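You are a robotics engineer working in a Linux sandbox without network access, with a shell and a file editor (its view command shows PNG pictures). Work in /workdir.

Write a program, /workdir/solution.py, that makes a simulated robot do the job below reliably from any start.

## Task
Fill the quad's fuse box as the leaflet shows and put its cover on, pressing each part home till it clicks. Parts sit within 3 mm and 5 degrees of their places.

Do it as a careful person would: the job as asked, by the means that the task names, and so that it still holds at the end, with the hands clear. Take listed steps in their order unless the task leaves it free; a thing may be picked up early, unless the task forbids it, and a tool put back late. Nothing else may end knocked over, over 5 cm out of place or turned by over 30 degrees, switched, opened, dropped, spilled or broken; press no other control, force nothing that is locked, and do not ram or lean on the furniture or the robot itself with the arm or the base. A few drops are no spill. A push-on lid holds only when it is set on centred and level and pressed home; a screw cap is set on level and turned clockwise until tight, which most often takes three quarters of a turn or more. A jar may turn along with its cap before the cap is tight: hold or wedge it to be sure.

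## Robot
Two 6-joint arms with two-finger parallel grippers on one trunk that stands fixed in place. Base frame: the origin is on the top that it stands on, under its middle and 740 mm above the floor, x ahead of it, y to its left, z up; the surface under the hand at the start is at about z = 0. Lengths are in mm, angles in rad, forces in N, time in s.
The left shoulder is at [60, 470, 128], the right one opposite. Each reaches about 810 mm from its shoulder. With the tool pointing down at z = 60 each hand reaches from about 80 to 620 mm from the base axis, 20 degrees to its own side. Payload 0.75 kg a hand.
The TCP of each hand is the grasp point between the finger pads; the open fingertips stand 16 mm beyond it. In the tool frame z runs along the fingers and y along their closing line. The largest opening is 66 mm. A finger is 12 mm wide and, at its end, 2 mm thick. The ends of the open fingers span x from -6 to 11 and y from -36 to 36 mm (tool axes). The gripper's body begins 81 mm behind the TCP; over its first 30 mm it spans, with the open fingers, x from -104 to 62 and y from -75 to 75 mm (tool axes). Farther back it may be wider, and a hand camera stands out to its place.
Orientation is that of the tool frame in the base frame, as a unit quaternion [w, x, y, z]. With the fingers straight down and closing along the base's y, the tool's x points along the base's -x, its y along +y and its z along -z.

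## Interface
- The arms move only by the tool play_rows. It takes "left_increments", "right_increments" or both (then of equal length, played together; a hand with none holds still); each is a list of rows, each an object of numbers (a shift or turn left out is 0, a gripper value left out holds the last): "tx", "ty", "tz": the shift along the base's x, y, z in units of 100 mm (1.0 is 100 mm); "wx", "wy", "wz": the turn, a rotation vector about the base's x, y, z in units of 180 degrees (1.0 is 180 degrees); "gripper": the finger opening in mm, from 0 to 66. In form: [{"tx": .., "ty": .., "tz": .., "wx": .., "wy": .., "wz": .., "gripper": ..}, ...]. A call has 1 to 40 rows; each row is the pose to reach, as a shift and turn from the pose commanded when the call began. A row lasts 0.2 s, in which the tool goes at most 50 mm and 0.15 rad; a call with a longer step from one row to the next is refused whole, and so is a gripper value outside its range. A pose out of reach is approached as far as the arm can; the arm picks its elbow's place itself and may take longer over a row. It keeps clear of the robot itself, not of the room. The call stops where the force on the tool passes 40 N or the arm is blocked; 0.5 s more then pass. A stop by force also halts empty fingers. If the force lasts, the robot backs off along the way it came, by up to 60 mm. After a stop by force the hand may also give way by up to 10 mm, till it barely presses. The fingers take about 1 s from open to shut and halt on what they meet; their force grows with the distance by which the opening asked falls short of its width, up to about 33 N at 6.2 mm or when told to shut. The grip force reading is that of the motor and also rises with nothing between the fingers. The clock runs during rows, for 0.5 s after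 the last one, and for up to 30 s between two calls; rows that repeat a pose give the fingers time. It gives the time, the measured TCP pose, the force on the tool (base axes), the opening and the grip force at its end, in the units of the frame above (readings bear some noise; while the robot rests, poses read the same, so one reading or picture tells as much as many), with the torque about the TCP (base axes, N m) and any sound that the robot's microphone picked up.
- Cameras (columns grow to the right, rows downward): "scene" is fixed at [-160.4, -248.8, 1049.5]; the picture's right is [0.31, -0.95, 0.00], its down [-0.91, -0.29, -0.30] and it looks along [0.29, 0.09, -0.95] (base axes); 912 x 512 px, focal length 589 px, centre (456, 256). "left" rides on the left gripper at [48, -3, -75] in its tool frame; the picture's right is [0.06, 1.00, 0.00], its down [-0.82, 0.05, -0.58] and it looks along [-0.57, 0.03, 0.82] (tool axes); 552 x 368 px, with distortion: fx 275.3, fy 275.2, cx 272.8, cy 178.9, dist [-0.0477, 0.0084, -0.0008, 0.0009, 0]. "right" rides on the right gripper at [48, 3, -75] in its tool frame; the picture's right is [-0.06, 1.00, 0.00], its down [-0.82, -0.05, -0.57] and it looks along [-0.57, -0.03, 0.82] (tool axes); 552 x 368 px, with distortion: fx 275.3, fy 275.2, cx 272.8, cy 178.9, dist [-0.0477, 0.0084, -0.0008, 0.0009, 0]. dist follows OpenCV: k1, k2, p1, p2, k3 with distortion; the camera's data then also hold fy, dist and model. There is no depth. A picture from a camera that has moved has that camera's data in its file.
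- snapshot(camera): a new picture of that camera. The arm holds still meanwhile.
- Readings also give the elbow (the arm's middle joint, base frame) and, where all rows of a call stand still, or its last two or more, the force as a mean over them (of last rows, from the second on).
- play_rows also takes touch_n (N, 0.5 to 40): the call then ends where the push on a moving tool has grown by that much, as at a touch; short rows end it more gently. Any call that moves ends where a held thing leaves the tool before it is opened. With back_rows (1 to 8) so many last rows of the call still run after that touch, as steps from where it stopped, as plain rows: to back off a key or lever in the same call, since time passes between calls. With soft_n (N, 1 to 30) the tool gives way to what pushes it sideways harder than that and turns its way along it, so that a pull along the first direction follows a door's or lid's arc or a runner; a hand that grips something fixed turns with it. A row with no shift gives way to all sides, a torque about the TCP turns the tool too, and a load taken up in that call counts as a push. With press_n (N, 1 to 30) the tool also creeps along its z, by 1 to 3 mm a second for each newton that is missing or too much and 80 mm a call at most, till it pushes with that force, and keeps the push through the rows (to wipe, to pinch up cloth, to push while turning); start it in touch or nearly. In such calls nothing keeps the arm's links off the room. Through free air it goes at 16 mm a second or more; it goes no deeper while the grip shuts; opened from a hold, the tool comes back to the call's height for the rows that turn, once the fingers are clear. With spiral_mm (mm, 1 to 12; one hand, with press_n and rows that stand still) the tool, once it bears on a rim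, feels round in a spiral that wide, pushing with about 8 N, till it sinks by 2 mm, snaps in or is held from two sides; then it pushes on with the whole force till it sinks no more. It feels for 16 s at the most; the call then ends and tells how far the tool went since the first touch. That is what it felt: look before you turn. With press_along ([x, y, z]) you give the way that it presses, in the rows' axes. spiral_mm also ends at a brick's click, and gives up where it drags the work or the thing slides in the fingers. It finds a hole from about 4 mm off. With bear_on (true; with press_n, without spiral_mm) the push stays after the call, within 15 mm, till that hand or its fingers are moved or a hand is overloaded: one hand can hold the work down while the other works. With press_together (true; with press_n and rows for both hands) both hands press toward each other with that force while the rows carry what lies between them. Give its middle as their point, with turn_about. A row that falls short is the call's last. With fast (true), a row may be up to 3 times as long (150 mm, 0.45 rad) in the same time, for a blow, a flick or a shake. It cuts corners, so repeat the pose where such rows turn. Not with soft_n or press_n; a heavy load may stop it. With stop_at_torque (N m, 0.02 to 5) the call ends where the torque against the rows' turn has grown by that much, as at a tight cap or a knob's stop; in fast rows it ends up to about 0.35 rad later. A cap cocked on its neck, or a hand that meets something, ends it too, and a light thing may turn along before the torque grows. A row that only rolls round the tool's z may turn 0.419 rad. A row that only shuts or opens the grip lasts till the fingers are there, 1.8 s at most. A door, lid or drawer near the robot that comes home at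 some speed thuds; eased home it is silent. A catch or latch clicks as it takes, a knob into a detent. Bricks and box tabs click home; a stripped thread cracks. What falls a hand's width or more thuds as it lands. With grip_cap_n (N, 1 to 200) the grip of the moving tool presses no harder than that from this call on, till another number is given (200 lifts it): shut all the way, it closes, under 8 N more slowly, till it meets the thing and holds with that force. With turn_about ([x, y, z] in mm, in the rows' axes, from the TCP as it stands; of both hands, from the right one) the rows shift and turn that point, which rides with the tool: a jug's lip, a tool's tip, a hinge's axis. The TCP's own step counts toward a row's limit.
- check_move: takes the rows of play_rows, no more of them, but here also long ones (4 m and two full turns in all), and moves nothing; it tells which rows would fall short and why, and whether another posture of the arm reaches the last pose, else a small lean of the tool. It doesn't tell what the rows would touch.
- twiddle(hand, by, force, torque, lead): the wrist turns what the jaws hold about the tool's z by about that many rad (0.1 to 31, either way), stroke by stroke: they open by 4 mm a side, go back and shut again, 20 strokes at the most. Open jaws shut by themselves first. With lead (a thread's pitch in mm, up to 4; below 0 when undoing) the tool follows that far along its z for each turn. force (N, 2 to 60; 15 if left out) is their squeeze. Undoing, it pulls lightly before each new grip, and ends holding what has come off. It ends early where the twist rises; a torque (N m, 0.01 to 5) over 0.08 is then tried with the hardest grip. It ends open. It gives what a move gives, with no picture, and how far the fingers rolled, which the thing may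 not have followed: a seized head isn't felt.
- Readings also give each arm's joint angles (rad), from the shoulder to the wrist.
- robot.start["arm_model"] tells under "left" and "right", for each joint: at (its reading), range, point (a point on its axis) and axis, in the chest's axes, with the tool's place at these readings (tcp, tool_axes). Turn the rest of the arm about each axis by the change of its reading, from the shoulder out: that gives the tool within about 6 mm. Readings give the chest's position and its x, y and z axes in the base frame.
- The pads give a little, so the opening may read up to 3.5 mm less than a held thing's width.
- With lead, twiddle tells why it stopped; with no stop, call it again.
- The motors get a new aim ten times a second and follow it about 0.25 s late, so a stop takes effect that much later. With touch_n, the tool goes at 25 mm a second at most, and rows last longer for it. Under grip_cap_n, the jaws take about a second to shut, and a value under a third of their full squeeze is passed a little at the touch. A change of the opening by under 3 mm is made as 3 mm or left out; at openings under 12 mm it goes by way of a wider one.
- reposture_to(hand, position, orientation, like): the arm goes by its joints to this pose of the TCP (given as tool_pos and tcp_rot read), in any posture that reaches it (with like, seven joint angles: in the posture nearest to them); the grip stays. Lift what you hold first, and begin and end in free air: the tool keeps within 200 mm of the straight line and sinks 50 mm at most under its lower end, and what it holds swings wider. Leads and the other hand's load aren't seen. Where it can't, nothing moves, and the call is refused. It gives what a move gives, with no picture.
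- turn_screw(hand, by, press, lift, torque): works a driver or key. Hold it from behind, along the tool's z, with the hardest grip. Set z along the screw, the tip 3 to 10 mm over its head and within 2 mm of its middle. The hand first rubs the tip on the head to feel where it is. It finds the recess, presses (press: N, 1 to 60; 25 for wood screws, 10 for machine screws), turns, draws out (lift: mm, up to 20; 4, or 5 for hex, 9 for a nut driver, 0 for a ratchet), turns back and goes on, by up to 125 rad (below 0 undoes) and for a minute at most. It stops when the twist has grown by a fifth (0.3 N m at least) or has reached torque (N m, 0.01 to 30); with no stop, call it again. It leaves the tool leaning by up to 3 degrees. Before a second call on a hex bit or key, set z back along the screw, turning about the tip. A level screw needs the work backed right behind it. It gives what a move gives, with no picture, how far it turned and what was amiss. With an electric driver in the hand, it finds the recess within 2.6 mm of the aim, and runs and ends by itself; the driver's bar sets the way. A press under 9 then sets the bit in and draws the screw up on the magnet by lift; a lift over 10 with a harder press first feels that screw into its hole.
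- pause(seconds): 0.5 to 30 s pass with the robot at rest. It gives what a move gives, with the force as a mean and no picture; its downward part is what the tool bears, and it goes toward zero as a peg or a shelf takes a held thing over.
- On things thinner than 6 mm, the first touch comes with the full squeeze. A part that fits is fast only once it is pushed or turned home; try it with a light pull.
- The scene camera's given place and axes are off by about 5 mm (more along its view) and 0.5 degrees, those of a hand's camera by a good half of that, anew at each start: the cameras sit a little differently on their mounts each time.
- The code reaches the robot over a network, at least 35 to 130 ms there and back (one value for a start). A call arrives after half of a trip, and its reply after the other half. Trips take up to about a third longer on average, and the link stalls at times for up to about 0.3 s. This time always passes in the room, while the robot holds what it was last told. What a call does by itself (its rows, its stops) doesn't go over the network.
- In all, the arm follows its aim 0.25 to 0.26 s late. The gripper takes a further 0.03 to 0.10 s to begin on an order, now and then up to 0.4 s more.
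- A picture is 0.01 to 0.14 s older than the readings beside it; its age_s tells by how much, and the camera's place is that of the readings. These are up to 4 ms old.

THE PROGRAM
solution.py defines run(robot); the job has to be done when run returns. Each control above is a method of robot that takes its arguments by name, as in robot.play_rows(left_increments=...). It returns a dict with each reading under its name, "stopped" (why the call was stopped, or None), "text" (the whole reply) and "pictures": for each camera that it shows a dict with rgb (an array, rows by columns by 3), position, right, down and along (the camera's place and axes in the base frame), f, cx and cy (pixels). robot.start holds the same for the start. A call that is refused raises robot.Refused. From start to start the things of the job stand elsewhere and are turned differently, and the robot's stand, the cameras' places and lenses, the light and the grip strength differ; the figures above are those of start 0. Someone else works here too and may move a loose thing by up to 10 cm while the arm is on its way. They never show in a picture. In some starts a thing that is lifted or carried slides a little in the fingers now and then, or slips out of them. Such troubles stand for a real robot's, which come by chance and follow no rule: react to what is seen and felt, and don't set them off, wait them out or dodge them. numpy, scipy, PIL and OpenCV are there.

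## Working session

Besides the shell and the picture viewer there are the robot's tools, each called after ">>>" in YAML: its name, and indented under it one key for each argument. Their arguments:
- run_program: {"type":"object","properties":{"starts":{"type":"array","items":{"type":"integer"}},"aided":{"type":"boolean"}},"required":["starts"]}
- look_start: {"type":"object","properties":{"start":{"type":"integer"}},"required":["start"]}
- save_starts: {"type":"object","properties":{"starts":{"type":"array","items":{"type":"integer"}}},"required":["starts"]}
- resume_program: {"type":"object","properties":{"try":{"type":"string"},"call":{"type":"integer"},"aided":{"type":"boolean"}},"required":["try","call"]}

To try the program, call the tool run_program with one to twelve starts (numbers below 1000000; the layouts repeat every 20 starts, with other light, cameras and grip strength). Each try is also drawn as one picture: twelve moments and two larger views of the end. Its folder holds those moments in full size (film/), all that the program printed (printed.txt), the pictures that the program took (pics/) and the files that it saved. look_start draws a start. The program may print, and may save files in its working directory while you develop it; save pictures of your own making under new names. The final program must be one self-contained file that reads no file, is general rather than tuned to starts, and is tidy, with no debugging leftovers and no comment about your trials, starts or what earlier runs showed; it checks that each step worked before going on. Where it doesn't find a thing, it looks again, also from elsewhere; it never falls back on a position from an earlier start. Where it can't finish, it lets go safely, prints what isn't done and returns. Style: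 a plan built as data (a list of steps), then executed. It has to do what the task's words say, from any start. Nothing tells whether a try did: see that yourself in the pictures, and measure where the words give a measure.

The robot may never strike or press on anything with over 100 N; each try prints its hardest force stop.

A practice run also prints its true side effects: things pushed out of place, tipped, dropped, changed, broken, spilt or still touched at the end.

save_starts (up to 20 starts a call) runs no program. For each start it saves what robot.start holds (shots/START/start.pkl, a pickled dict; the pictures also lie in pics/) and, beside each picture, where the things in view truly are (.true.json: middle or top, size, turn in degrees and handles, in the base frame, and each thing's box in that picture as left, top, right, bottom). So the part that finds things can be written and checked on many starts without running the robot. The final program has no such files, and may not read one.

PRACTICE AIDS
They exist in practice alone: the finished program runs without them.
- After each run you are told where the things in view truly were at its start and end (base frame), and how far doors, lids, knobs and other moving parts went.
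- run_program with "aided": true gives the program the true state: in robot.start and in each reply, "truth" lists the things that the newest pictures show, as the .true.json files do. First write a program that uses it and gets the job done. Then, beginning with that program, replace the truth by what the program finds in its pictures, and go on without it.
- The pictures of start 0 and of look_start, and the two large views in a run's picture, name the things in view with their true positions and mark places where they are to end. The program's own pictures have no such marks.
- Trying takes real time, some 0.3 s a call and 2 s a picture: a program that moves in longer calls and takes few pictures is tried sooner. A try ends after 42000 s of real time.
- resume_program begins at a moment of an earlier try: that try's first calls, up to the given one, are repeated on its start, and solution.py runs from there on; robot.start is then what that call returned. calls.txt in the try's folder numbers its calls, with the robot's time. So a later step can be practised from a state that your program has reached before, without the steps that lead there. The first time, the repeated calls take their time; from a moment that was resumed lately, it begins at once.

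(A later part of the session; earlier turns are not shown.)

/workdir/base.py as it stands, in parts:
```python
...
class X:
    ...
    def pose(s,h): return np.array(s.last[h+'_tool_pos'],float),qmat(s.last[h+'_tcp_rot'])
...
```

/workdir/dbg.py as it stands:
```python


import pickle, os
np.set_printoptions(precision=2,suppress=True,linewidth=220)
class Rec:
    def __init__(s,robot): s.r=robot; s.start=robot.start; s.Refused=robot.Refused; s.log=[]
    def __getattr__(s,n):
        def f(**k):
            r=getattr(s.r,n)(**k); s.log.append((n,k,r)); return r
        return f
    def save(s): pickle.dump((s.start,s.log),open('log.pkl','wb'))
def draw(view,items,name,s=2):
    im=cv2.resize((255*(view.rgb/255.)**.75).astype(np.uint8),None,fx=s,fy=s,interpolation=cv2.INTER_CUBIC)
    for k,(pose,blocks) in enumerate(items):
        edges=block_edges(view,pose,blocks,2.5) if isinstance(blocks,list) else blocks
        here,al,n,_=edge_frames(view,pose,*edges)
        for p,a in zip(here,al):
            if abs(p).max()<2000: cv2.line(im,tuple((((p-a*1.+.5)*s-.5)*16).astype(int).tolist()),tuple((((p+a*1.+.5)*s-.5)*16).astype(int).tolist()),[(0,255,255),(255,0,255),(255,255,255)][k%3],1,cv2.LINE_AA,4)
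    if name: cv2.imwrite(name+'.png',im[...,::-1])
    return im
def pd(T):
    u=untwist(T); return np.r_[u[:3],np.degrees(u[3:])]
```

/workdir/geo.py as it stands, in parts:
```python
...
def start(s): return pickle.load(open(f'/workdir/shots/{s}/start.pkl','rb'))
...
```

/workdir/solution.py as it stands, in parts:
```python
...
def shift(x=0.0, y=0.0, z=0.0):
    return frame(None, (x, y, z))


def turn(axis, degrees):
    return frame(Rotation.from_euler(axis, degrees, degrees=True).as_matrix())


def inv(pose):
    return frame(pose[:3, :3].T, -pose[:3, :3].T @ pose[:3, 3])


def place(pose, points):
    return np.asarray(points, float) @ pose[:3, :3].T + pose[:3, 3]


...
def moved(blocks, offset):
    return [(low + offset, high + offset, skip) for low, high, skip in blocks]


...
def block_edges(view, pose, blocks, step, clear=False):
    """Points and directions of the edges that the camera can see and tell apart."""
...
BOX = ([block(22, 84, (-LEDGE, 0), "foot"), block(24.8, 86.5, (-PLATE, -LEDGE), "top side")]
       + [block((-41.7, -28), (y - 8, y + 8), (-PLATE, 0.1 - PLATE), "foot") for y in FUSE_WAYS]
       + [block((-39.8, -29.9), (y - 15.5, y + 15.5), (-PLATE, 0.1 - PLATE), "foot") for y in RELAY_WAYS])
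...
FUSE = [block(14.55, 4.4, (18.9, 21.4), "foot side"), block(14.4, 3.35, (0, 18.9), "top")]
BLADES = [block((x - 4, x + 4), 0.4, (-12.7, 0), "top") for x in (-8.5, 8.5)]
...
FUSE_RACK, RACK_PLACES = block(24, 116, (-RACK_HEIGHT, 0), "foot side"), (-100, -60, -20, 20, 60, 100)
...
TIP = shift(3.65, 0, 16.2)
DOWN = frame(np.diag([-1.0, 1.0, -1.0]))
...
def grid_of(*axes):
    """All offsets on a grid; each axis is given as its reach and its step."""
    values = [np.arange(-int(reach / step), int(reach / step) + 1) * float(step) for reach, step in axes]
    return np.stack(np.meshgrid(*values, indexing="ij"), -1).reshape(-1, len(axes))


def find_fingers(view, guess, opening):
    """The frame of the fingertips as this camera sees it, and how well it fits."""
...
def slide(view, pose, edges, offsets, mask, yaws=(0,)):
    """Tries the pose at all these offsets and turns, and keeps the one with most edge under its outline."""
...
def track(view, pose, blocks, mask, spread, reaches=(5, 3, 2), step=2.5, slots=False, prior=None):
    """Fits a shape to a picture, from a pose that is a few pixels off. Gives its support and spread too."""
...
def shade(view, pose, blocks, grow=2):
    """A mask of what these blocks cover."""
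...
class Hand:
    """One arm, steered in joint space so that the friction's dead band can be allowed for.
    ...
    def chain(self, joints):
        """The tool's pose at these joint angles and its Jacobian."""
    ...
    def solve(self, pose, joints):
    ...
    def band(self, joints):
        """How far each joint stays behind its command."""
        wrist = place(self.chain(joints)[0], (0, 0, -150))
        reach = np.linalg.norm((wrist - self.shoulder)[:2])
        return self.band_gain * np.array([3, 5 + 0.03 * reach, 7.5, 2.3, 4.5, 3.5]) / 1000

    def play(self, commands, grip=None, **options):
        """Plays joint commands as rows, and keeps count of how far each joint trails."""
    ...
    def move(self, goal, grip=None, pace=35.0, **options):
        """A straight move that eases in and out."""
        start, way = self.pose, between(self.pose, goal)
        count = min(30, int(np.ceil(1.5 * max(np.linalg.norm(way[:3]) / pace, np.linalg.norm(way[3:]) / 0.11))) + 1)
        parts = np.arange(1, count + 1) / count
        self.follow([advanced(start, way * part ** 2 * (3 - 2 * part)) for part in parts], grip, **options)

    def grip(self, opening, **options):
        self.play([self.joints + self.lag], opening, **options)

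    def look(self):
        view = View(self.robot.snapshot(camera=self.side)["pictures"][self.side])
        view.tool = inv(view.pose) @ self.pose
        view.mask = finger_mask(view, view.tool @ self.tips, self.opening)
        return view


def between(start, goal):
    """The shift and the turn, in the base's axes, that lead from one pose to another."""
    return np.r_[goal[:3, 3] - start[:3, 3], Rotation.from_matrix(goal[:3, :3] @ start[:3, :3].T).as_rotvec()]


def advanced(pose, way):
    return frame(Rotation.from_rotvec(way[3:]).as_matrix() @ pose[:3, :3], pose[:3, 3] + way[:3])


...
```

View /workdir/v/a.png

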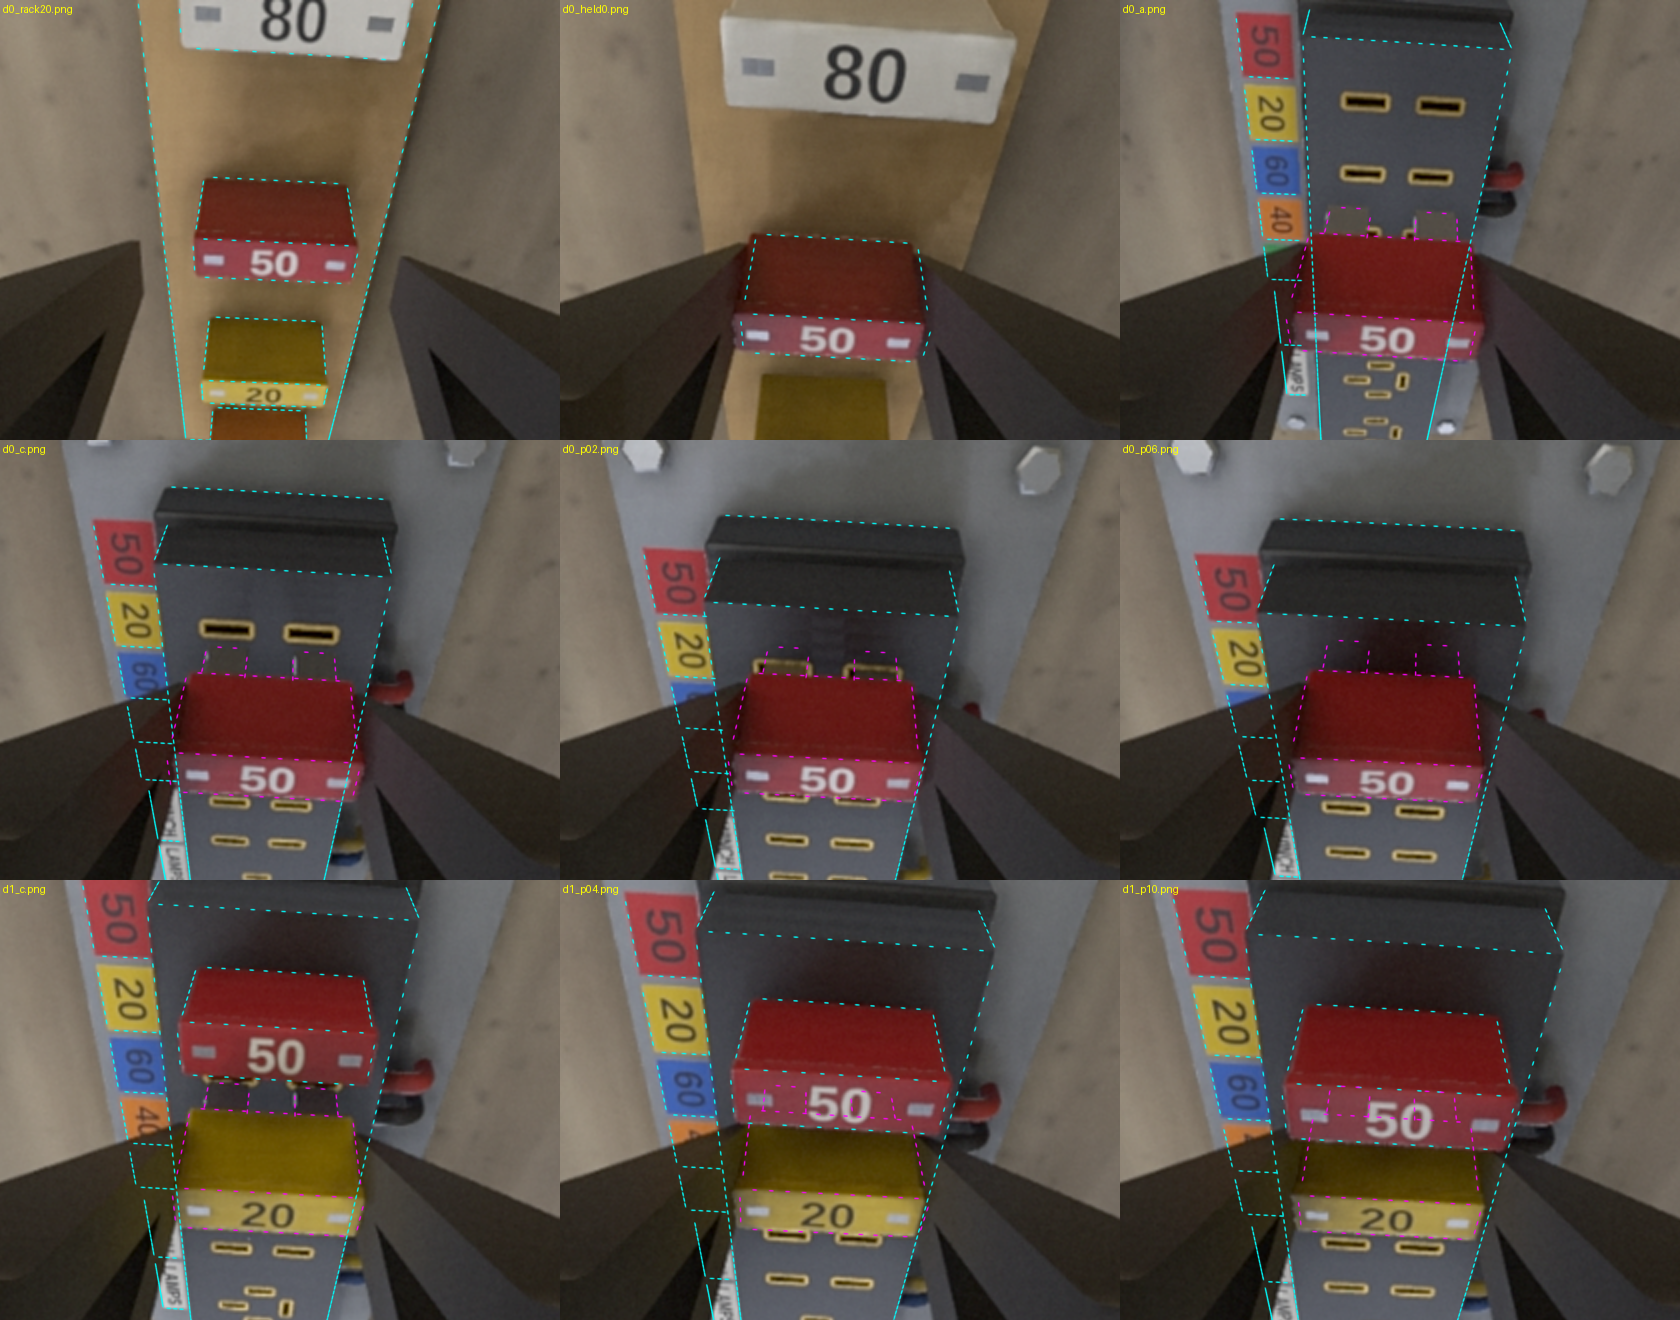

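```bash
cd /workdir; cat > p4.py <<'E'
def settle(h,goal,tol=.4,n=6,tag=''):
    for i in range(n):
        h.move(goal); e=between(goal,h.pose)
        if np.linalg.norm(e[:2])<tol and abs(e[2])<1.2: break
def run(robot):
    robot=Rec(robot)
    try: job(robot)
    finally: robot.save()
def job(robot):
    t={t['name']:t['centre'] for t in robot.start['truth']}
    o=np.array(t['blue maxi fuse'])-[128,260,23]
    L,R=Hand(robot,'left'),Hand(robot,'right')
    v=L.look(); P,s=find_fingers(v,v.tool@TIP,L.opening); L.tips=inv(v.tool)@P; print('fingers',pd(L.tips),s)
    R.move(shift(250,-400,290)@DOWN)
    lean=15 if o[0]<50 else 30
    G=shift(0,0,8)@turn('x',-lean)@turn('z',-90)@DOWN
    rack=shift(*(o+[128,160,19])); box=shift(*(o+[128,-100,33])); left=list(RACK_PLACES); done=[]
    for k,(y,way) in enumerate(((-20,17),)):
        shape=[FUSE_RACK]+sum([moved(FUSE,[0,p,0]) for p in left],[])
        L.move(rack@shift(0,y,70)@G@inv(L.tips),44)
        for z in (45,20,0):
            settle(L,rack@shift(0,y,z)@G@inv(L.tips),1 if z else .5,tag='rack')
            v=L.look(); P=inv(v.pose)@rack
            if z==45: P=slide(v,P,block_edges(v,P,shape,4),grid_of((15,1.2),(15,1.2),(12,1.5)),v.mask)
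            P,s,sd=track(v,P,shape,v.mask,[5,5,5,.05,.05,.05]); rack=v.pose@P
        L.grip(0)
        v=L.look(); H=inv(v.pose)@rack@shift(0,y,0); H,s,sd=track(v,H,FUSE,None,[2,2,2,.05,.01,.01]); held=inv(v.tool)@H; print('held',pd(G@inv(L.tips)@held),s,sd); draw(v,[(H,FUSE)],f'd{k}_held0')
        for z in (15,60):
            L.move(rack@shift(0,y,z)@inv(held),pace=15)
        L.move(box@shift(0,way,55)@inv(held))
        bshape=BOX
        def see(tag,coarse=False,blades=True):
            nonlocal box,held
            sh=FUSE+BLADES*blades
            v=L.look(); H,s,sd=track(v,v.tool@held,sh,None,[2,2,2,.05,.01,.01],step=2); held=inv(v.tool)@H
            m=np.maximum(v.mask,shade(v,H,FUSE+BLADES)); P=inv(v.pose)@box
            if coarse: P=slide(v,P,block_edges(v,P,bshape,5),grid_of((18,1.2),(18,1.2),(12,1.5)),m,(-3,0,3))
            P,s2,sd=track(v,P,bshape,m,[5,5,5,.05,.05,.05],step=4,slots=True); Q=shift(0,-way,0)@inv(P)@H
            print(tag,'held',pd(G@inv(L.tips)@held),round(s,2),round(s2,2),'PART',pd(Q),'tip',place(Q,(0,0,-12.7)),L.force); box=v.pose@P
            draw(v,[(P,bshape),(H,sh)],f'd{k}_{tag}')
        see('a',True)
        settle(L,box@shift(0,way,25)@inv(held),1); see('b')
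        for n,(dx,dy) in enumerate(((0,1.2),(0,-1.2),(0,2),(0,-2),(0,3),(0,-3),(1.2,0),(2,0),(-2,0),(3,0),(-3,0),(0,5))):
            print('--',dx,dy)
            settle(L,box@shift(dx,way+dy,19)@inv(held),1)
            settle(L,box@shift(dx,way+dy,15)@inv(held),.4,8); see(f'{n}_c')
            for i in range(5):
                c=L.joints+L.lag
                if i==0: L.move(box@shift(dx,way+dy,12)@inv(held))
                else: L.play([L.solve(advanced(L.chain(c)[0],np.r_[-2.5*box[:3,2],0,0,0]),c)]*3)
                Q=shift(0,-way,0)@inv(box)@L.pose@held; print('  ',place(Q,(0,0,-12.7)),L.force,L.reply.get('heard',''))
                if Q[2,3]<8: break
            see(f'{n}_p',blades=False)
            L.lag=np.clip(L.lag,-3*L.band(L.joints),3*L.band(L.joints)); L.move(advanced(L.pose,np.r_[0,0,14,0,0,0]))
        # stiffness: press on the top with the blades beside the slots
        settle(L,box@shift(0,way+9,15)@inv(held),.6,8); see('s')
    L.move(advanced(L.pose,np.r_[0,250,100,0,0,0]))
    v=R.look(); R.move(box@shift(0,-46,100)@turn('z',90)@DOWN,0); P,s=find_fingers(v,v.tool@TIP,66); R.tips=inv(v.tool)@P
    R.move(box@shift(16,-46,15)@turn('z',90)@DOWN@inv(R.tips))
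    R.play([R.solve(advanced(R.pose,np.r_[0,0,-50,0,0,0]),R.joints)],touch_n=6); print('touch',R.reply['stopped'],R.pose[:3,3],R.force)
    for i in range(14):
        c=R.joints+R.lag; R.play([R.solve(advanced(R.chain(c)[0],np.r_[0,0,-2.5,0,0,0]),c)]*3); print(R.pose[:3,3],R.reply['right_mean force'],R.reply['right_torque'],(R.lag*1000).round(),R.reply['stopped'])
        if R.force[2]>30: break
    R.move(advanced(R.pose,np.r_[0,0,60,0,0,0]))
E
cat src/[a-d]_*.py dbg.py p4.py > solution.py
```

```text
(no output)
```

>>> run_program:
  starts: [12]
  aided: true

```text
start 12: the program ran to its end; ended at 219 s after 229 calls; force stops 0; side effects: fb red is still touched; picture: runs/005_start12/film.png
truly, at the start (base frame, mm): yellow maxi fuse middle [278.0, 50.0, 23.0], turned -90.0 degrees; green maxi fuse middle [278.0, 170.0, 23.0], turned -90.0 degrees; orange maxi fuse middle [278.0, 10.0, 23.0], turned -90.0 degrees; red maxi fuse middle [278.0, 90.0, 23.0], turned -90.0 degrees; blue maxi fuse middle [278.0, 210.0, 23.0], turned -90.0 degrees; cube relay middle [253.0, -331.0, 26.0], turned -90.0 degrees; cube relay middle [253.0, -389.0, 26.0], turned -90.0 degrees; clear fuse cover middle [330.0, -445.0, 23.0], turned -93.0 degrees; white maxi fuse middle [278.0, 130.0, 23.0], turned -90.0 degrees; fuse box leaflet middle [531.0, -395.0, 133.0], turned -83.0 degrees
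truly, at the end (base frame, mm): yellow maxi fuse middle [278.0, 50.0, 23.0], turned -90.0 degrees; green maxi fuse middle [278.0, 170.0, 23.0], turned -90.0 degrees; orange maxi fuse middle [278.0, 10.0, 23.0], turned -90.0 degrees; red maxi fuse middle [275.0, 127.0, 172.0], turned -91.0 degrees; blue maxi fuse middle [278.0, 210.0, 23.0], turned -90.0 degrees; cube relay middle [253.0, -331.0, 26.0], turned -90.0 degrees; cube relay middle [253.0, -389.0, 26.0], turned -90.0 degrees; clear fuse cover middle [330.0, -445.0, 23.0], turned -93.0 degrees; white maxi fuse middle [278.0, 130.0, 23.0], turned -90.0 degrees; fuse box leaflet middle [531.0, -395.0, 133.0], turned -83.0 degrees
.6] 
8_p held [ 1.02 -1.43  0.14  0.29 -0.12  1.22] 0.95 0.82 PART [-0.33  1.1   7.56 -0.05 -0.34  0.79] tip [-0.25  1.09 -5.14] [0.1 0.2 5.6]
-- 3 0
9_c held [ 0.74 -1.16  0.45  0.41  0.02  1.3 ] 0.93 0.68 PART [ 2.39  1.13 15.9   0.42 -0.42 -0.24] tip [2.48 1.22 3.2 ] [ 2.7 -6.1 -0.2]
   [ 2.02  1.46 -2.25] [ 0.6 -0.1  1.4] 
   [ 2.42  1.25 -4.15] [-0.3 -0.1  0.5] 
   [ 2.66 -0.31 -4.25] [ 0.9 -1.6  8.7] 
   [ 2.95 -1.01 -4.2 ] [ 0.3 -1.5  9.2] 
   [ 3.05 -1.63 -4.15] [ 1.3 -2.8 11.2] 
9_p held [ 0.88 -1.27  0.    0.33 -0.19  1.54] 0.97 0.77 PART [ 3.25 -2.51  6.66 -1.83  0.07  1.  ] tip [ 3.24 -2.92 -6.04] [ 1.3 -2.8 11.2]
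-- -3 0
10_c held [ 0.86 -0.58  0.22  0.5   0.17  1.48] 0.89 0.83 PART [-3.34  0.01 15.42  0.39  0.59 -0.3 ] tip [-3.47  0.09  2.73] [ 0.6 -1.1  1.6]
   [-3.67 -0.03 -0.03] [ 3.7 -6.9 -0.6] 
   [-3.96 -0.34 -1.18] [ 1.7 -6.4 -0.6] 
   [-3.97 -0.16 -2.98] [ 2.4 -6.8 -0.3] 
   [-3.99 -0.28 -3.37] [ 2.9 -5.9  0.1] 
   [-3.92 -0.72 -4.14] [ 2.2 -6.3  0.2] 
10_p held [ 1.   -1.26  0.09  0.33 -0.08  1.61] 0.97 0.77 PART [-3.45 -2.16  7.57 -0.77 -0.13  0.4 ] tip [-3.42 -2.33 -5.13] [ 2.2 -6.3  0.2]
-- 0 5
11_c held [ 0.76 -1.19  0.36  0.61  0.14  1.59] 0.92 0.84 PART [-0.86  5.   16.01  0.17 -0.11 -0.14] tip [-0.83  5.03  3.31] [ 3.8 -7.1 -0.8]
   [ 0.01  5.25 -0.92] [ 0.4 -1.4  1.1] 
   [-0.09  5.52 -3.43] [ 0.5 -0.6  2.4] 
   [-0.3   5.98 -6.55] [-0.3 -1.6  1.2] 
11_p held [ 1.15 -1.27  0.15  0.14 -0.26  1.67] 0.95 0.78 PART [ 0.76  7.36  7.16 -0.46 -0.43  0.65] tip [ 0.85  7.26 -5.54] [-0.3 -1.6  1.2]
s held [ 0.94 -1.05  0.26  0.59 -0.61  2.35] 0.91 0.68 PART [-0.17  9.95 16.44  1.35 -0.89 -0.31] tip [ 0.02 10.25  3.74] [ 2.7 -6.3 -1.2]
touch stopped in row 1 (right hand): the force on the tool changed by as much as was asked; the commanded pose now lies on the row's line, as far along as the tool got [ 288.6 -195.    50.2] [-0.6 -0.5  3.9]
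[ 288.6 -195.    50.2] [-0.44, -0.52, 4.47] [-0.07, -0.02, -0.02] [ 1.  5.  3. -3. -8.  3.] None
[ 288.6 -195.    50.1] [-2.88, -2.75, 12.04] [-0.2, 0.14, -0.01] [  1.   9.   6.  -3. -16.   3.] None
[ 288.6 -195.    50. ] [-3.77, -4.39, 17.56] [-0.16, 0.17, -0.03] [  1.  15.   8.  -2. -21.   2.] None
[ 288.6 -195.    50. ] [-5.73, -7.56, 22.9] [-0.24, 0.26, 0.01] [  1.  20.  11.  -2. -29.   2.] None
[ 288.6 -195.    49.9] [-6.88, -8.93, 26.33] [-0.23, 0.3, 0.07] [  1.  27.  11.  -2. -32.   5.] None
[ 288.5 -195.    49.8] [-10.12, -12.36, 34.05] [-0.36, 0.34, 0.05] [  1.  33.  12.  -2. -37.   4.] None
```

```bash
cd /workdir; cat runs/005_start12/printed.txt | sed 's/  */ /g' | head -90
```

```text
fingers [ 1.04 -2.04 16.84 0.14 -0.06 -0.17] 1.0
held [ 0.77 -0.73 0.39 -0.58 0.24 0.57] 0.9056603773584906 [0.07 0.18 0.13 0.01 0. 0.01]
a held [ 1.09 -1.23 0.26 0.85 0.21 0.83] 0.95 0.87 PART [ 2.68 -5.94 31.38 1.79 2.29 -0.57] tip [ 2.18 -5.54 18.7 ] [-2.1 6.2 -0.8]
b held [ 0.99 -1.1 -0.09 0.84 0.28 0.76] 0.89 0.55 PART [-0.59 -2.14 19.93 -2.25 -0.02 -0.79] tip [-0.59 -2.64 7.24] [ 2.4 -6.2 -0.2]
-- 0 1.2
0_c held [ 0.84 -1.17 0.03 0.58 0.26 0.93] 0.91 0.74 PART [ 0.52 1.52 16.07 0.07 0.55 1.46] tip [0.4 1.53 3.37] [ 1.9 -7.2 -0.6]
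 [-0.62 2.21 -0.48] [ 0. -1.1 1.9] 
 [-0.36 2.53 -2.71] [-0.3 -1.3 1.4] 
 [-0.75 2.04 -5.58] [-0.3 0.1 2.3] 
0_p held [ 1.29 -1.12 0.16 0.26 -0.13 1.12] 0.95 0.7 PART [-0.43 2.37 7.5 -1.36 -0.38 0.4 ] tip [-0.35 2.07 -5.19] [-0.3 0.1 2.3]
-- 0 -1.2
1_c held [ 1.13 -1. 0.04 0.49 0.1 1.15] 0.92 0.73 PART [-0.23 -0.16 16.54 0.82 0.08 -0.28] tip [-0.25 0.02 3.84] [ 2.3 -6.3 0.8]
 [-0.14 -0.27 -3.45] [ 2.8 -7. -0.9] 
 [ 0.17 -0.46 -4.13] [ 3.3 -6. 0. ] 
 [ 0.24 -0.78 -4.6 ] [ 2.5 -5.6 0.4] 
 [-0.48 0.04 -7.61] [ 2.3 -6.1 -0.9] 
1_p held [ 1.17 -1.35 -0.25 0.43 -0.14 1.36] 0.98 0.66 PART [ 0.03 0.72 5.49 -0.6 -0.54 0.59] tip [ 0.15 0.59 -7.21] [ 2.3 -6.1 -0.9]
-- 0 2
2_c held [ 1.26 -1.41 0.2 0.71 0.02 1.31] 0.91 0.74 PART [ 0.43 -0.08 18.45 0.42 -0.09 -0.23] tip [0.45 0.02 5.75] [ 2.2 -4.1 -1.3]
 [-0.19 1.38 -0.33] [ 3.3 -7.6 -0.1] 
 [ 0.77 1.06 -0.93] [ 3.3 -5.7 -0.2] 
 [ 0.74 1.77 -3.26] [ 3. -5.8 -1. ] 
 [ 1.01 1.75 -3.77] [ 2.4 -5.9 -0.5] 
 [ 1.22 1.48 -4.46] [ 2. -5.2 0.4] 
2_p held [ 1.07 -0.97 0.06 0. -0.34 1.52] 0.97 0.66 PART [ 0.91 2.33 8.04 -2.08 -0.85 0.67] tip [ 1.1 1.87 -4.65] [ 2. -5.2 0.4]
-- 0 -2
3_c held [ 0.72 -1.21 0.14 0.68 0.12 1.39] 0.93 0.75 PART [ 0.56 -2.17 15.39 1.21 0.17 -0.72] tip [ 0.52 -1.91 2.69] [ 2.3 -7.4 -0.4]
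 [ 0.05 -1.19 -0.3 ] [ 3.1 -6.4 -0.3] 
 [-0.77 -1.81 -1.72] [ 2.3 -6.2 -0.1] 
 [-2.23 -2.35 -3.6 ] [ 2.8 -6.7 -0.9] 
 [-2.71 -2.22 -5.88] [ 3.1 -6. 0.5] 
3_p held [ 1.11 -1.24 -0. 0.2 -0.23 1.45] 0.97 0.71 PART [-1.66 -1.22 6.16 -1.64 0.25 0.79] tip [-1.71 -1.58 -6.54] [ 3.1 -6. 0.5]
-- 0 3
4_c held [ 0.92 -1.01 0.52 0.6 0.09 1.28] 0.94 0.73 PART [-0.4 2.96 16.92 1.75 0.24 -0.91] tip [-0.45 3.35 4.22] [ 0.4 -0.3 -1.5]
 [ 0.6 2.61 -0.06] [ 2.2 -6.8 0.8] 
 [0.96 2.47 0.03] [ 3. -6.9 -0.4] 
 [ 1.42 2.13 -0.65] [ 2.1 -7. 0.6] 
 [ 0.69 2.64 -3.14] [ 3.4 -5.9 0.7] 
 [ 1. 2.85 -5.15] [ 2.1 -6.2 -0.4] 
4_p held [ 1.08 -1.38 0.07 0.38 -0.27 1.48] 0.9 0.75 PART [ 1.1 2.31 6.9 -1.84 -0.86 0.81] tip [ 1.29 1.9 -5.79] [ 2.1 -6.2 -0.4]
-- 0 -3
5_c held [ 0.86 -0.77 0.11 0.57 0.03 1.31] 0.94 0.71 PART [-0.33 -0.49 14.09 1.76 0.38 -0.83] tip [-0.41 -0.1 1.4 ] [-2. 2.4 -0.4]
 [-0.46 -2.98 1.1 ] [ 3.4 -6.9 0. ] 
 [-0.51 -3.72 0.17] [ 3.3 -6. 0.1] 
 [-0.8 -3.28 -1.53] [ 2.4 -5.4 -0.4] 
 [-1.22 -3.29 -3.1 ] [ 3.5 -6.8 0.3] 
 [-1.36 -3.22 -5.09] [ 2. -6.4 -0.8] 
5_p held [ 1.2 -1.51 0.02 0.23 -0.23 1.46] 0.97 0.67 PART [-0.66 -3.1 7.19 -1.35 -0.05 0.67] tip [-0.64 -3.4 -5.51] [ 2. -6.4 -0.8]
-- 1.2 0
6_c held [ 1.04 -0.99 -0.12 0.38 0.03 1.02] 0.92 0.7 PART [-0.42 2.46 13.31 0.36 0.48 -0.55] tip [-0.52 2.54 0.61] [ 0.6 -1.3 1.8]
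 [ 2. -0.07 0.68] [0.3 0.4 1. ] 
 [ 2.1 -0.77 -1.49] [0.4 0.4 1. ] 
 [ 2.45 -1.63 -3.66] [ 1.5 -0.2 1.4] 
 [ 2.13 -1.65 -6.25] [ 1.1 -1.7 1.7] 
6_p held [ 1.12 -1.24 -0.08 0.21 -0.02 1.2 ] 0.97 0.71 PART [ 2.36 -1.69 6.98 -0.23 -0.7 0.36] tip [ 2.52 -1.74 -5.72] [ 1.1 -1.7 1.7]
-- 2 0
7_c held [ 0.73 -1.03 -0.03 0.59 0.23 1.19] 0.92 0.76 PART [ 2.28 0.71 17.02 1.3 0.09 -0.48] tip [2.26 1. 4.33] [ 1.6 -3.3 -0.2]
 [ 2.3 -0.73 -0.17] [ 3.1 -6.3 -1.3] 
 [ 2.09 -0.74 -1.83] [ 3.1 -6.9 -0.2] 
 [ 2.42 -0.91 -2.12] [ 4.1 -6.2 0.2] 
 [ 2.55 0.24 -5.58] [ 1.8 -5.7 -0.3] 
7_p held [ 0.78 -1.25 0.35 0.36 -0.1 1.3 ] 0.97 0.88 PART [ 3.56 1.16 9.49 -1.23 -0.75 0.83] tip [ 3.73 0.88 -3.2 ] [ 1.8 -5.7 -0.3]
-- -2 0
8_c held [ 0.69 -0.99 0.19 0.78 0.19 1.06] 0.91 0.73 PART [-1.85 0.95 15.42 0.16 0.19 -0.7 ] tip [-1.9 0.98 2.72] [ 1. -0.9 1.3]
 [-2.11 1.31 -4.51] [-0.3 0.4 0.5] 
 [-1.65 0.56 -4.46] [ 1.7 -1.5 1.8] 
 [-1.59 0.12 -6.74] [0.1 0.2 5.6] 
8_p held [ 1.02 -1.43 0.14 0.29 -0.12 1.22] 0.95 0.82 PART [-0.33 1.1 7.56 -0.05 -0.34 0.79] tip [-0.25 1.09 -5.14] [0.1 0.2 5.6]
-- 3 0
9_c held [ 0.74 -1.16 0.45 0.41 0.02 1.3 ] 0.93 0.68 PART [ 2.39 1.13 15.9 0.42 -0.42 -0.24] tip [2.48 1.22 3.2 ] [ 2.7 -6.1 -0.2]
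 [ 2.02 1.46 -2.25] [ 0.6 -0.1 1.4] 
 [ 2.42 1.25 -4.15] [-0.3 -0.1 0.5] 
 [ 2.66 -0.31 -4.25] [ 0.9 -1.6 8.7] 
 [ 2.95 -1.01 -4.2 ] [ 0.3 -1.5 9.2] 
 [ 3.05 -1.63 -4.15] [ 1.3 -2.8 11.2] 
9_p held [ 0.88 -1.27 0. 0.33 -0.19 1.54] 0.97 0.77 PART [ 3.25 -2.51 6.66 -1.83 0.07 1. ] tip [ 3.24 -2.92 -6.04] [ 1.3 -2.8 11.2]
-- -3 0
10_c held [ 0.86 -0.58 0.22 0.5 0.17 1.48] 0.89 0.83 PART [-3.34 0.01 15.42 0.39 0.59 -0.3 ] tip [-3.47 0.09 2.73] [ 0.6 -1.1 1.6]
 [-3.67 -0.03 -0.03] [ 3.7 -6.9 -0.6] 
 [-3.96 -0.34 -1.18] [ 1.7 -6.4 -0.6] 
 [-3.97 -0.16 -2.98] [ 2.4 -6.8 -0.3] 
 [-3.99 -0.28 -3.37] [ 2.9 -5.9 0.1] 
 [-3.92 -0.72 -4.14] [ 2.2 -6.3 0.2] 
10_p held [ 1. -1.26 0.09 0.33 -0.08 1.61] 0.97 0.77 PART [-3.45 -2.16 7.57 -0.77 -0.13 0.4 ] tip [-3.42 -2.33 -5.13] [ 2.2 -6.3 0.2]
-- 0 5
11_c held [ 0.76 -1.19 0.36 0.61 0.14 1.59] 0.92 0.84 PART [-0.86 5. 16.01 0.17 -0.11 -0.14] tip [-0.83 5.03 3.31] [ 3.8 -7.1 -0.8]
 [ 0.01 5.25 -0.92] [ 0.4 -1.4 1.1] 
 [-0.09 5.52 -3.43] [ 0.5 -0.6 2.4] 
 [-0.3 5.98 -6.55] [-0.3 -1.6 1.2] 
11_p held [ 1.15 -1.27 0.15 0.14 -0.26 1.67] 0.95 0.78 PART [ 0.76 7.36 7.16 -0.46 -0.43 0.65] tip [ 0.85 7.26 -5.54] [-0.3 -1.6 1.2]
```

```bash
cd /workdir && ls && wc -l src/*.py dbg.py p3.py p4.py && cat src/a_core.py src/b_edges.py
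```

```text
ba0.py
ba1.py
ba2.py
ba3.py
base.py
dbg.py
geo.py
kin.py
mont.py
p1.py
p2.py
p3.py
p4.py
pics
runs
shots
solution.py
src
start0
t_box.py
v
  129 src/a_core.py
  104 src/b_edges.py
  144 src/c_shapes.py
  119 src/d_arm.py
   22 dbg.py
   54 p3.py
   64 p4.py
  636 total
import itertools

import cv2
import numpy as np
from scipy import ndimage, special
from scipy.spatial.transform import Rotation


# ---------------------------------------------------------------- frames

def frame(rot=None, pos=(0, 0, 0)):
    out = np.eye(4)
    if rot is not None:
        out[:3, :3] = rot
    out[:3, 3] = pos
    return out


def shift(x=0.0, y=0.0, z=0.0):
    return frame(None, (x, y, z))


def turn(axis, degrees):
    return frame(Rotation.from_euler(axis, degrees, degrees=True).as_matrix())


def inv(pose):
    return frame(pose[:3, :3].T, -pose[:3, :3].T @ pose[:3, 3])


def place(pose, points):
    return np.asarray(points, float) @ pose[:3, :3].T + pose[:3, 3]


def twist(vector):
    """The frame for a shift (first three, mm) and a rotation vector (last three)."""
    return frame(Rotation.from_rotvec(vector[3:]).as_matrix(), vector[:3])


def untwist(pose):
    return np.r_[pose[:3, 3], Rotation.from_matrix(pose[:3, :3]).as_rotvec()]


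def reading_pose(reply, side):
    w, x, y, z = reply[side + "_tcp_rot"]
    return frame(Rotation.from_quat([x, y, z, w]).as_matrix(), reply[side + "_tool_pos"])


# ---------------------------------------------------------------- pictures

class View:
    """One picture with its lens and the place of its camera as read."""

    def __init__(self, picture):
        self.rgb = np.asarray(picture["rgb"], np.float32)
        self.height, self.width = self.rgb.shape[:2]
        self.focal = np.array([picture["f"], picture.get("fy", picture["f"])], float)
        self.centre = np.array([picture["cx"], picture["cy"]], float)
        self.dist = np.array(picture.get("dist", np.zeros(5)), float)
        u, _, vt = np.linalg.svd(np.array([picture["right"], picture["down"], picture["along"]], float).T)
        self.pose = frame(u @ vt, picture["position"])

    def pixels(self, points):
        """Where points of the camera's frame lie in the picture."""
        depth = np.maximum(points[..., 2], 1e-3)
        x, y = np.clip(points[..., 0] / depth, -1.6, 1.6), np.clip(points[..., 1] / depth, -1.6, 1.6)
        k1, k2, p1, p2, k3 = self.dist[:5]
        r2 = x * x + y * y
        gain = 1 + r2 * (k1 + r2 * (k2 + r2 * k3))
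        bent = np.stack([x * gain + 2 * p1 * x * y + p2 * (r2 + 2 * x * x),
                         y * gain + 2 * p2 * x * y + p1 * (r2 + 2 * y * y)], -1)
        return bent * self.focal + self.centre

    def project(self, pose, points):
        return self.pixels(place(pose, points))

    def rays(self, pixels):
        """Directions in the camera's frame, with a depth of one."""
        pixels = np.asarray(pixels, float)
        rays = np.concatenate([(pixels - self.centre) / self.focal, np.ones(pixels.shape[:-1] + (1,))], -1)
        for _ in range(8):
            rays[..., :2] += (pixels - self.pixels(rays)) / self.focal
        return rays

    def inside(self, pixels, margin=0):
        return ((pixels >= margin) & (pixels <= np.array([self.width, self.height]) - 1 - margin)).all(-1)


def sample(image, pixels, border=cv2.BORDER_REPLICATE):
    """The image's values at fractional pixels, for any shape of pixel array."""
    flat = np.asarray(pixels, np.float32).reshape(-1, 2)
    count = len(flat)
    grid = np.zeros((-(-max(count, 1) // 1024) * 1024, 2), np.float32)
    grid[:count] = flat
    values = cv2.remap(image, grid.reshape(-1, 1024, 2), None, cv2.INTER_LINEAR, borderMode=border)
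    return values.reshape((-1,) + image.shape[2:])[:count].reshape(np.shape(pixels)[:-1] + image.shape[2:])


def vertex(before, peak, after):
    """The offset of a parabola's top from the middle one of three values."""
    bend = np.minimum(before - 2 * peak + after, -1e-9)
    return np.clip(0.5 * (before - after) / bend, -0.5, 0.5)


def fit_pose(view, pose, marks, prior, spread, scale):
    """Moves a thing's pose (in the camera's frame) till its points lie on their marks.

    marks holds the points, the pixels where they were seen, the direction along which each was
    measured and its weight. Returns the pose, the misfits in pixels and the pose's spread.
    """
    points, seen, normals, weights = marks
    stiffness = np.diag(1 / np.asarray(spread, float))

    def misfit(candidate):
        return ((view.project(candidate, points) - seen) * normals).sum(-1)

    steps = np.diag([1e-2] * 3 + [1e-4] * 3)
    for _ in range(6):
        error = misfit(pose)
        slope = np.stack([(misfit(pose @ twist(step)) - error) / step.sum() for step in steps], 1)
        trust = np.sqrt(weights) / (1 + (error / scale) ** 2) / max(0.5 * scale, 0.35)
        system = np.vstack([slope * trust[:, None], stiffness])
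        wanted = -np.r_[error * trust, stiffness @ untwist(inv(prior) @ pose)]
        pose = pose @ twist(np.linalg.lstsq(system, wanted, rcond=None)[0])
    return pose, misfit(pose), np.sqrt(np.diag(np.linalg.inv(system.T @ system)))


def join(*marks):
    return tuple(np.concatenate(column) for column in zip(*marks))


# ---------------------------------------------------------------- edges of known shapes

def block(x, y, z, skip=""):
    """A cuboid from half widths or ranges; skip names the levels whose edges don't show."""
    low, high = np.array([(-v, v) if np.isscalar(v) else v for v in (x, y, z)], float).T
    return low, high, skip


def moved(blocks, offset):
    return [(low + offset, high + offset, skip) for low, high, skip in blocks]


def hidden(eye, points, blocks):
    """Which points lie behind one of the blocks, seen from the eye."""
    out = np.zeros(len(points), bool)
    way = np.where(np.abs(points - eye) < 1e-9, 1e-9, points - eye)
    for low, high, _ in blocks:
        if (high - low).min() > 0.2:
            a, b = (low + 0.08 - eye) / way, (high - 0.08 - eye) / way
            enter, leave = np.minimum(a, b).max(1), np.maximum(a, b).min(1)
            out |= (enter < leave) & (enter < 1) & (leave > 0)
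    return out


def line_points(start, end, step, trim=1.0):
    length = np.linalg.norm(end - start)
    count = max(1, int(round((length - 2 * trim) / step)))
    along = length / 2 + ((np.arange(count) + 0.5) / count - 0.5) * max(length - 2 * trim, 0)
    tangent = (end - start) / length
    return start + along[:, None] * tangent, np.tile(tangent, (count, 1))


def block_edges(view, pose, blocks, step, clear=False):
    """Points and directions of the edges that the camera can see and tell apart."""
    eye = inv(pose)[:3, 3]
    points, tangents = [np.zeros((0, 3))], [np.zeros((0, 3))]
    for low, high, skip in blocks:
        ends = np.array([low, high])
        for axis, i, j in itertools.product(range(3), (0, 1), (0, 1)):
            a, b = [k for k in range(3) if k != axis]
            level = "side" if axis == 2 else ("foot", "top")[j]
            if level in skip or high[axis] - low[axis] < 1.5:
                continue
            start, end = low.copy(), high.copy()
            start[a] = end[a] = ends[i, a]
            start[b] = end[b] = ends[j, b]
            facing = [(eye[a] - start[a]) * (2 * i - 1) > 0, (eye[b] - start[b]) * (2 * j - 1) > 0]
            if not any(facing) and not clear:
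                continue
            spots, ways = line_points(start, end, step)
            if all(facing):
                here = view.project(pose, spots)
                along = view.project(pose, spots + ways) - here
                along /= np.linalg.norm(along, axis=1, keepdims=True) + 1e-9
                keep = np.ones(len(spots), bool)
                for k, side in ((a, i), (b, j)):
                    across = spots.copy()
                    across[:, k] = ends[1 - side, k]
                    gap = view.project(pose, across) - here
                    keep &= np.abs(gap[:, 0] * along[:, 1] - gap[:, 1] * along[:, 0]) > 3.5
                spots, ways = spots[keep], ways[keep]
            points.append(spots)
            tangents.append(ways)
    points, tangents = np.concatenate(points), np.concatenate(tangents)
    keep = np.ones(len(points), bool) if clear else ~hidden(eye, points, blocks)
    return points[keep], tangents[keep]


def edge_frames(view, pose, points, tangents):
    here = view.project(pose, points)
    along = view.project(pose, points + 0.5 * tangents) - here
    size = np.linalg.norm(along, axis=1, keepdims=True) + 1e-9
    along = along / size
    return here, along, np.c_[-along[:, 1], along[:, 0]], 2 * size[:, 0]


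def edge_marks(view, pose, edges, reach, image=None, mask=None, floor=4.0):
    """Looks across each edge point for the nearest clear step in colour."""
    points, tangents = edges
    here, along, normal, size = edge_frames(view, pose, points, tangents)
    keep = view.inside(here, 3) & (place(pose, points)[:, 2] > 15) & (size > 0.35)
    if mask is not None:
        keep &= sample(mask, here) < 0.5
    points, here, along, normal = points[keep], here[keep], along[keep], normal[keep]
    offsets = np.arange(-reach - 1.5, reach + 1.6, 0.5)
    grid = (here[:, None, None] + offsets[:, None, None] * normal[:, None, None]
            + np.arange(-2.5, 2.6)[:, None] * along[:, None, None])
    profile = sample(view.rgb if image is None else image, grid).mean(2).reshape(len(points), len(offsets), -1)
    steep = np.linalg.norm(profile[:, 4:] + profile[:, 3:-1] - profile[:, 1:-3] - profile[:, :-4], axis=2) / 2
    offsets = offsets[2:-2]
    middle = steep[:, 1:-1]
    peaks = (middle >= steep[:, :-2]) & (middle > steep[:, 2:]) & (middle > floor)
    merit = peaks * np.sqrt(middle) * np.exp(-0.5 * (offsets[1:-1] / (0.6 * reach)) ** 2)
    rows, best = np.arange(len(points)), merit.argmax(1) + 1
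    found = offsets[best] + 0.5 * vertex(steep[rows, best - 1], steep[rows, best], steep[rows, best + 1])
    weights = peaks.any(1) * np.minimum(1, steep[rows, best] / (4 * floor))
    return points, here + found[:, None] * normal, normal, weights


def support(marks, misfit, within=1.0):
    """The share of the points looked for that were found where the fitted pose puts them."""
    return float(((marks[3] > 0) & (np.abs(misfit) < within)).sum() / max(len(misfit), 1))
```

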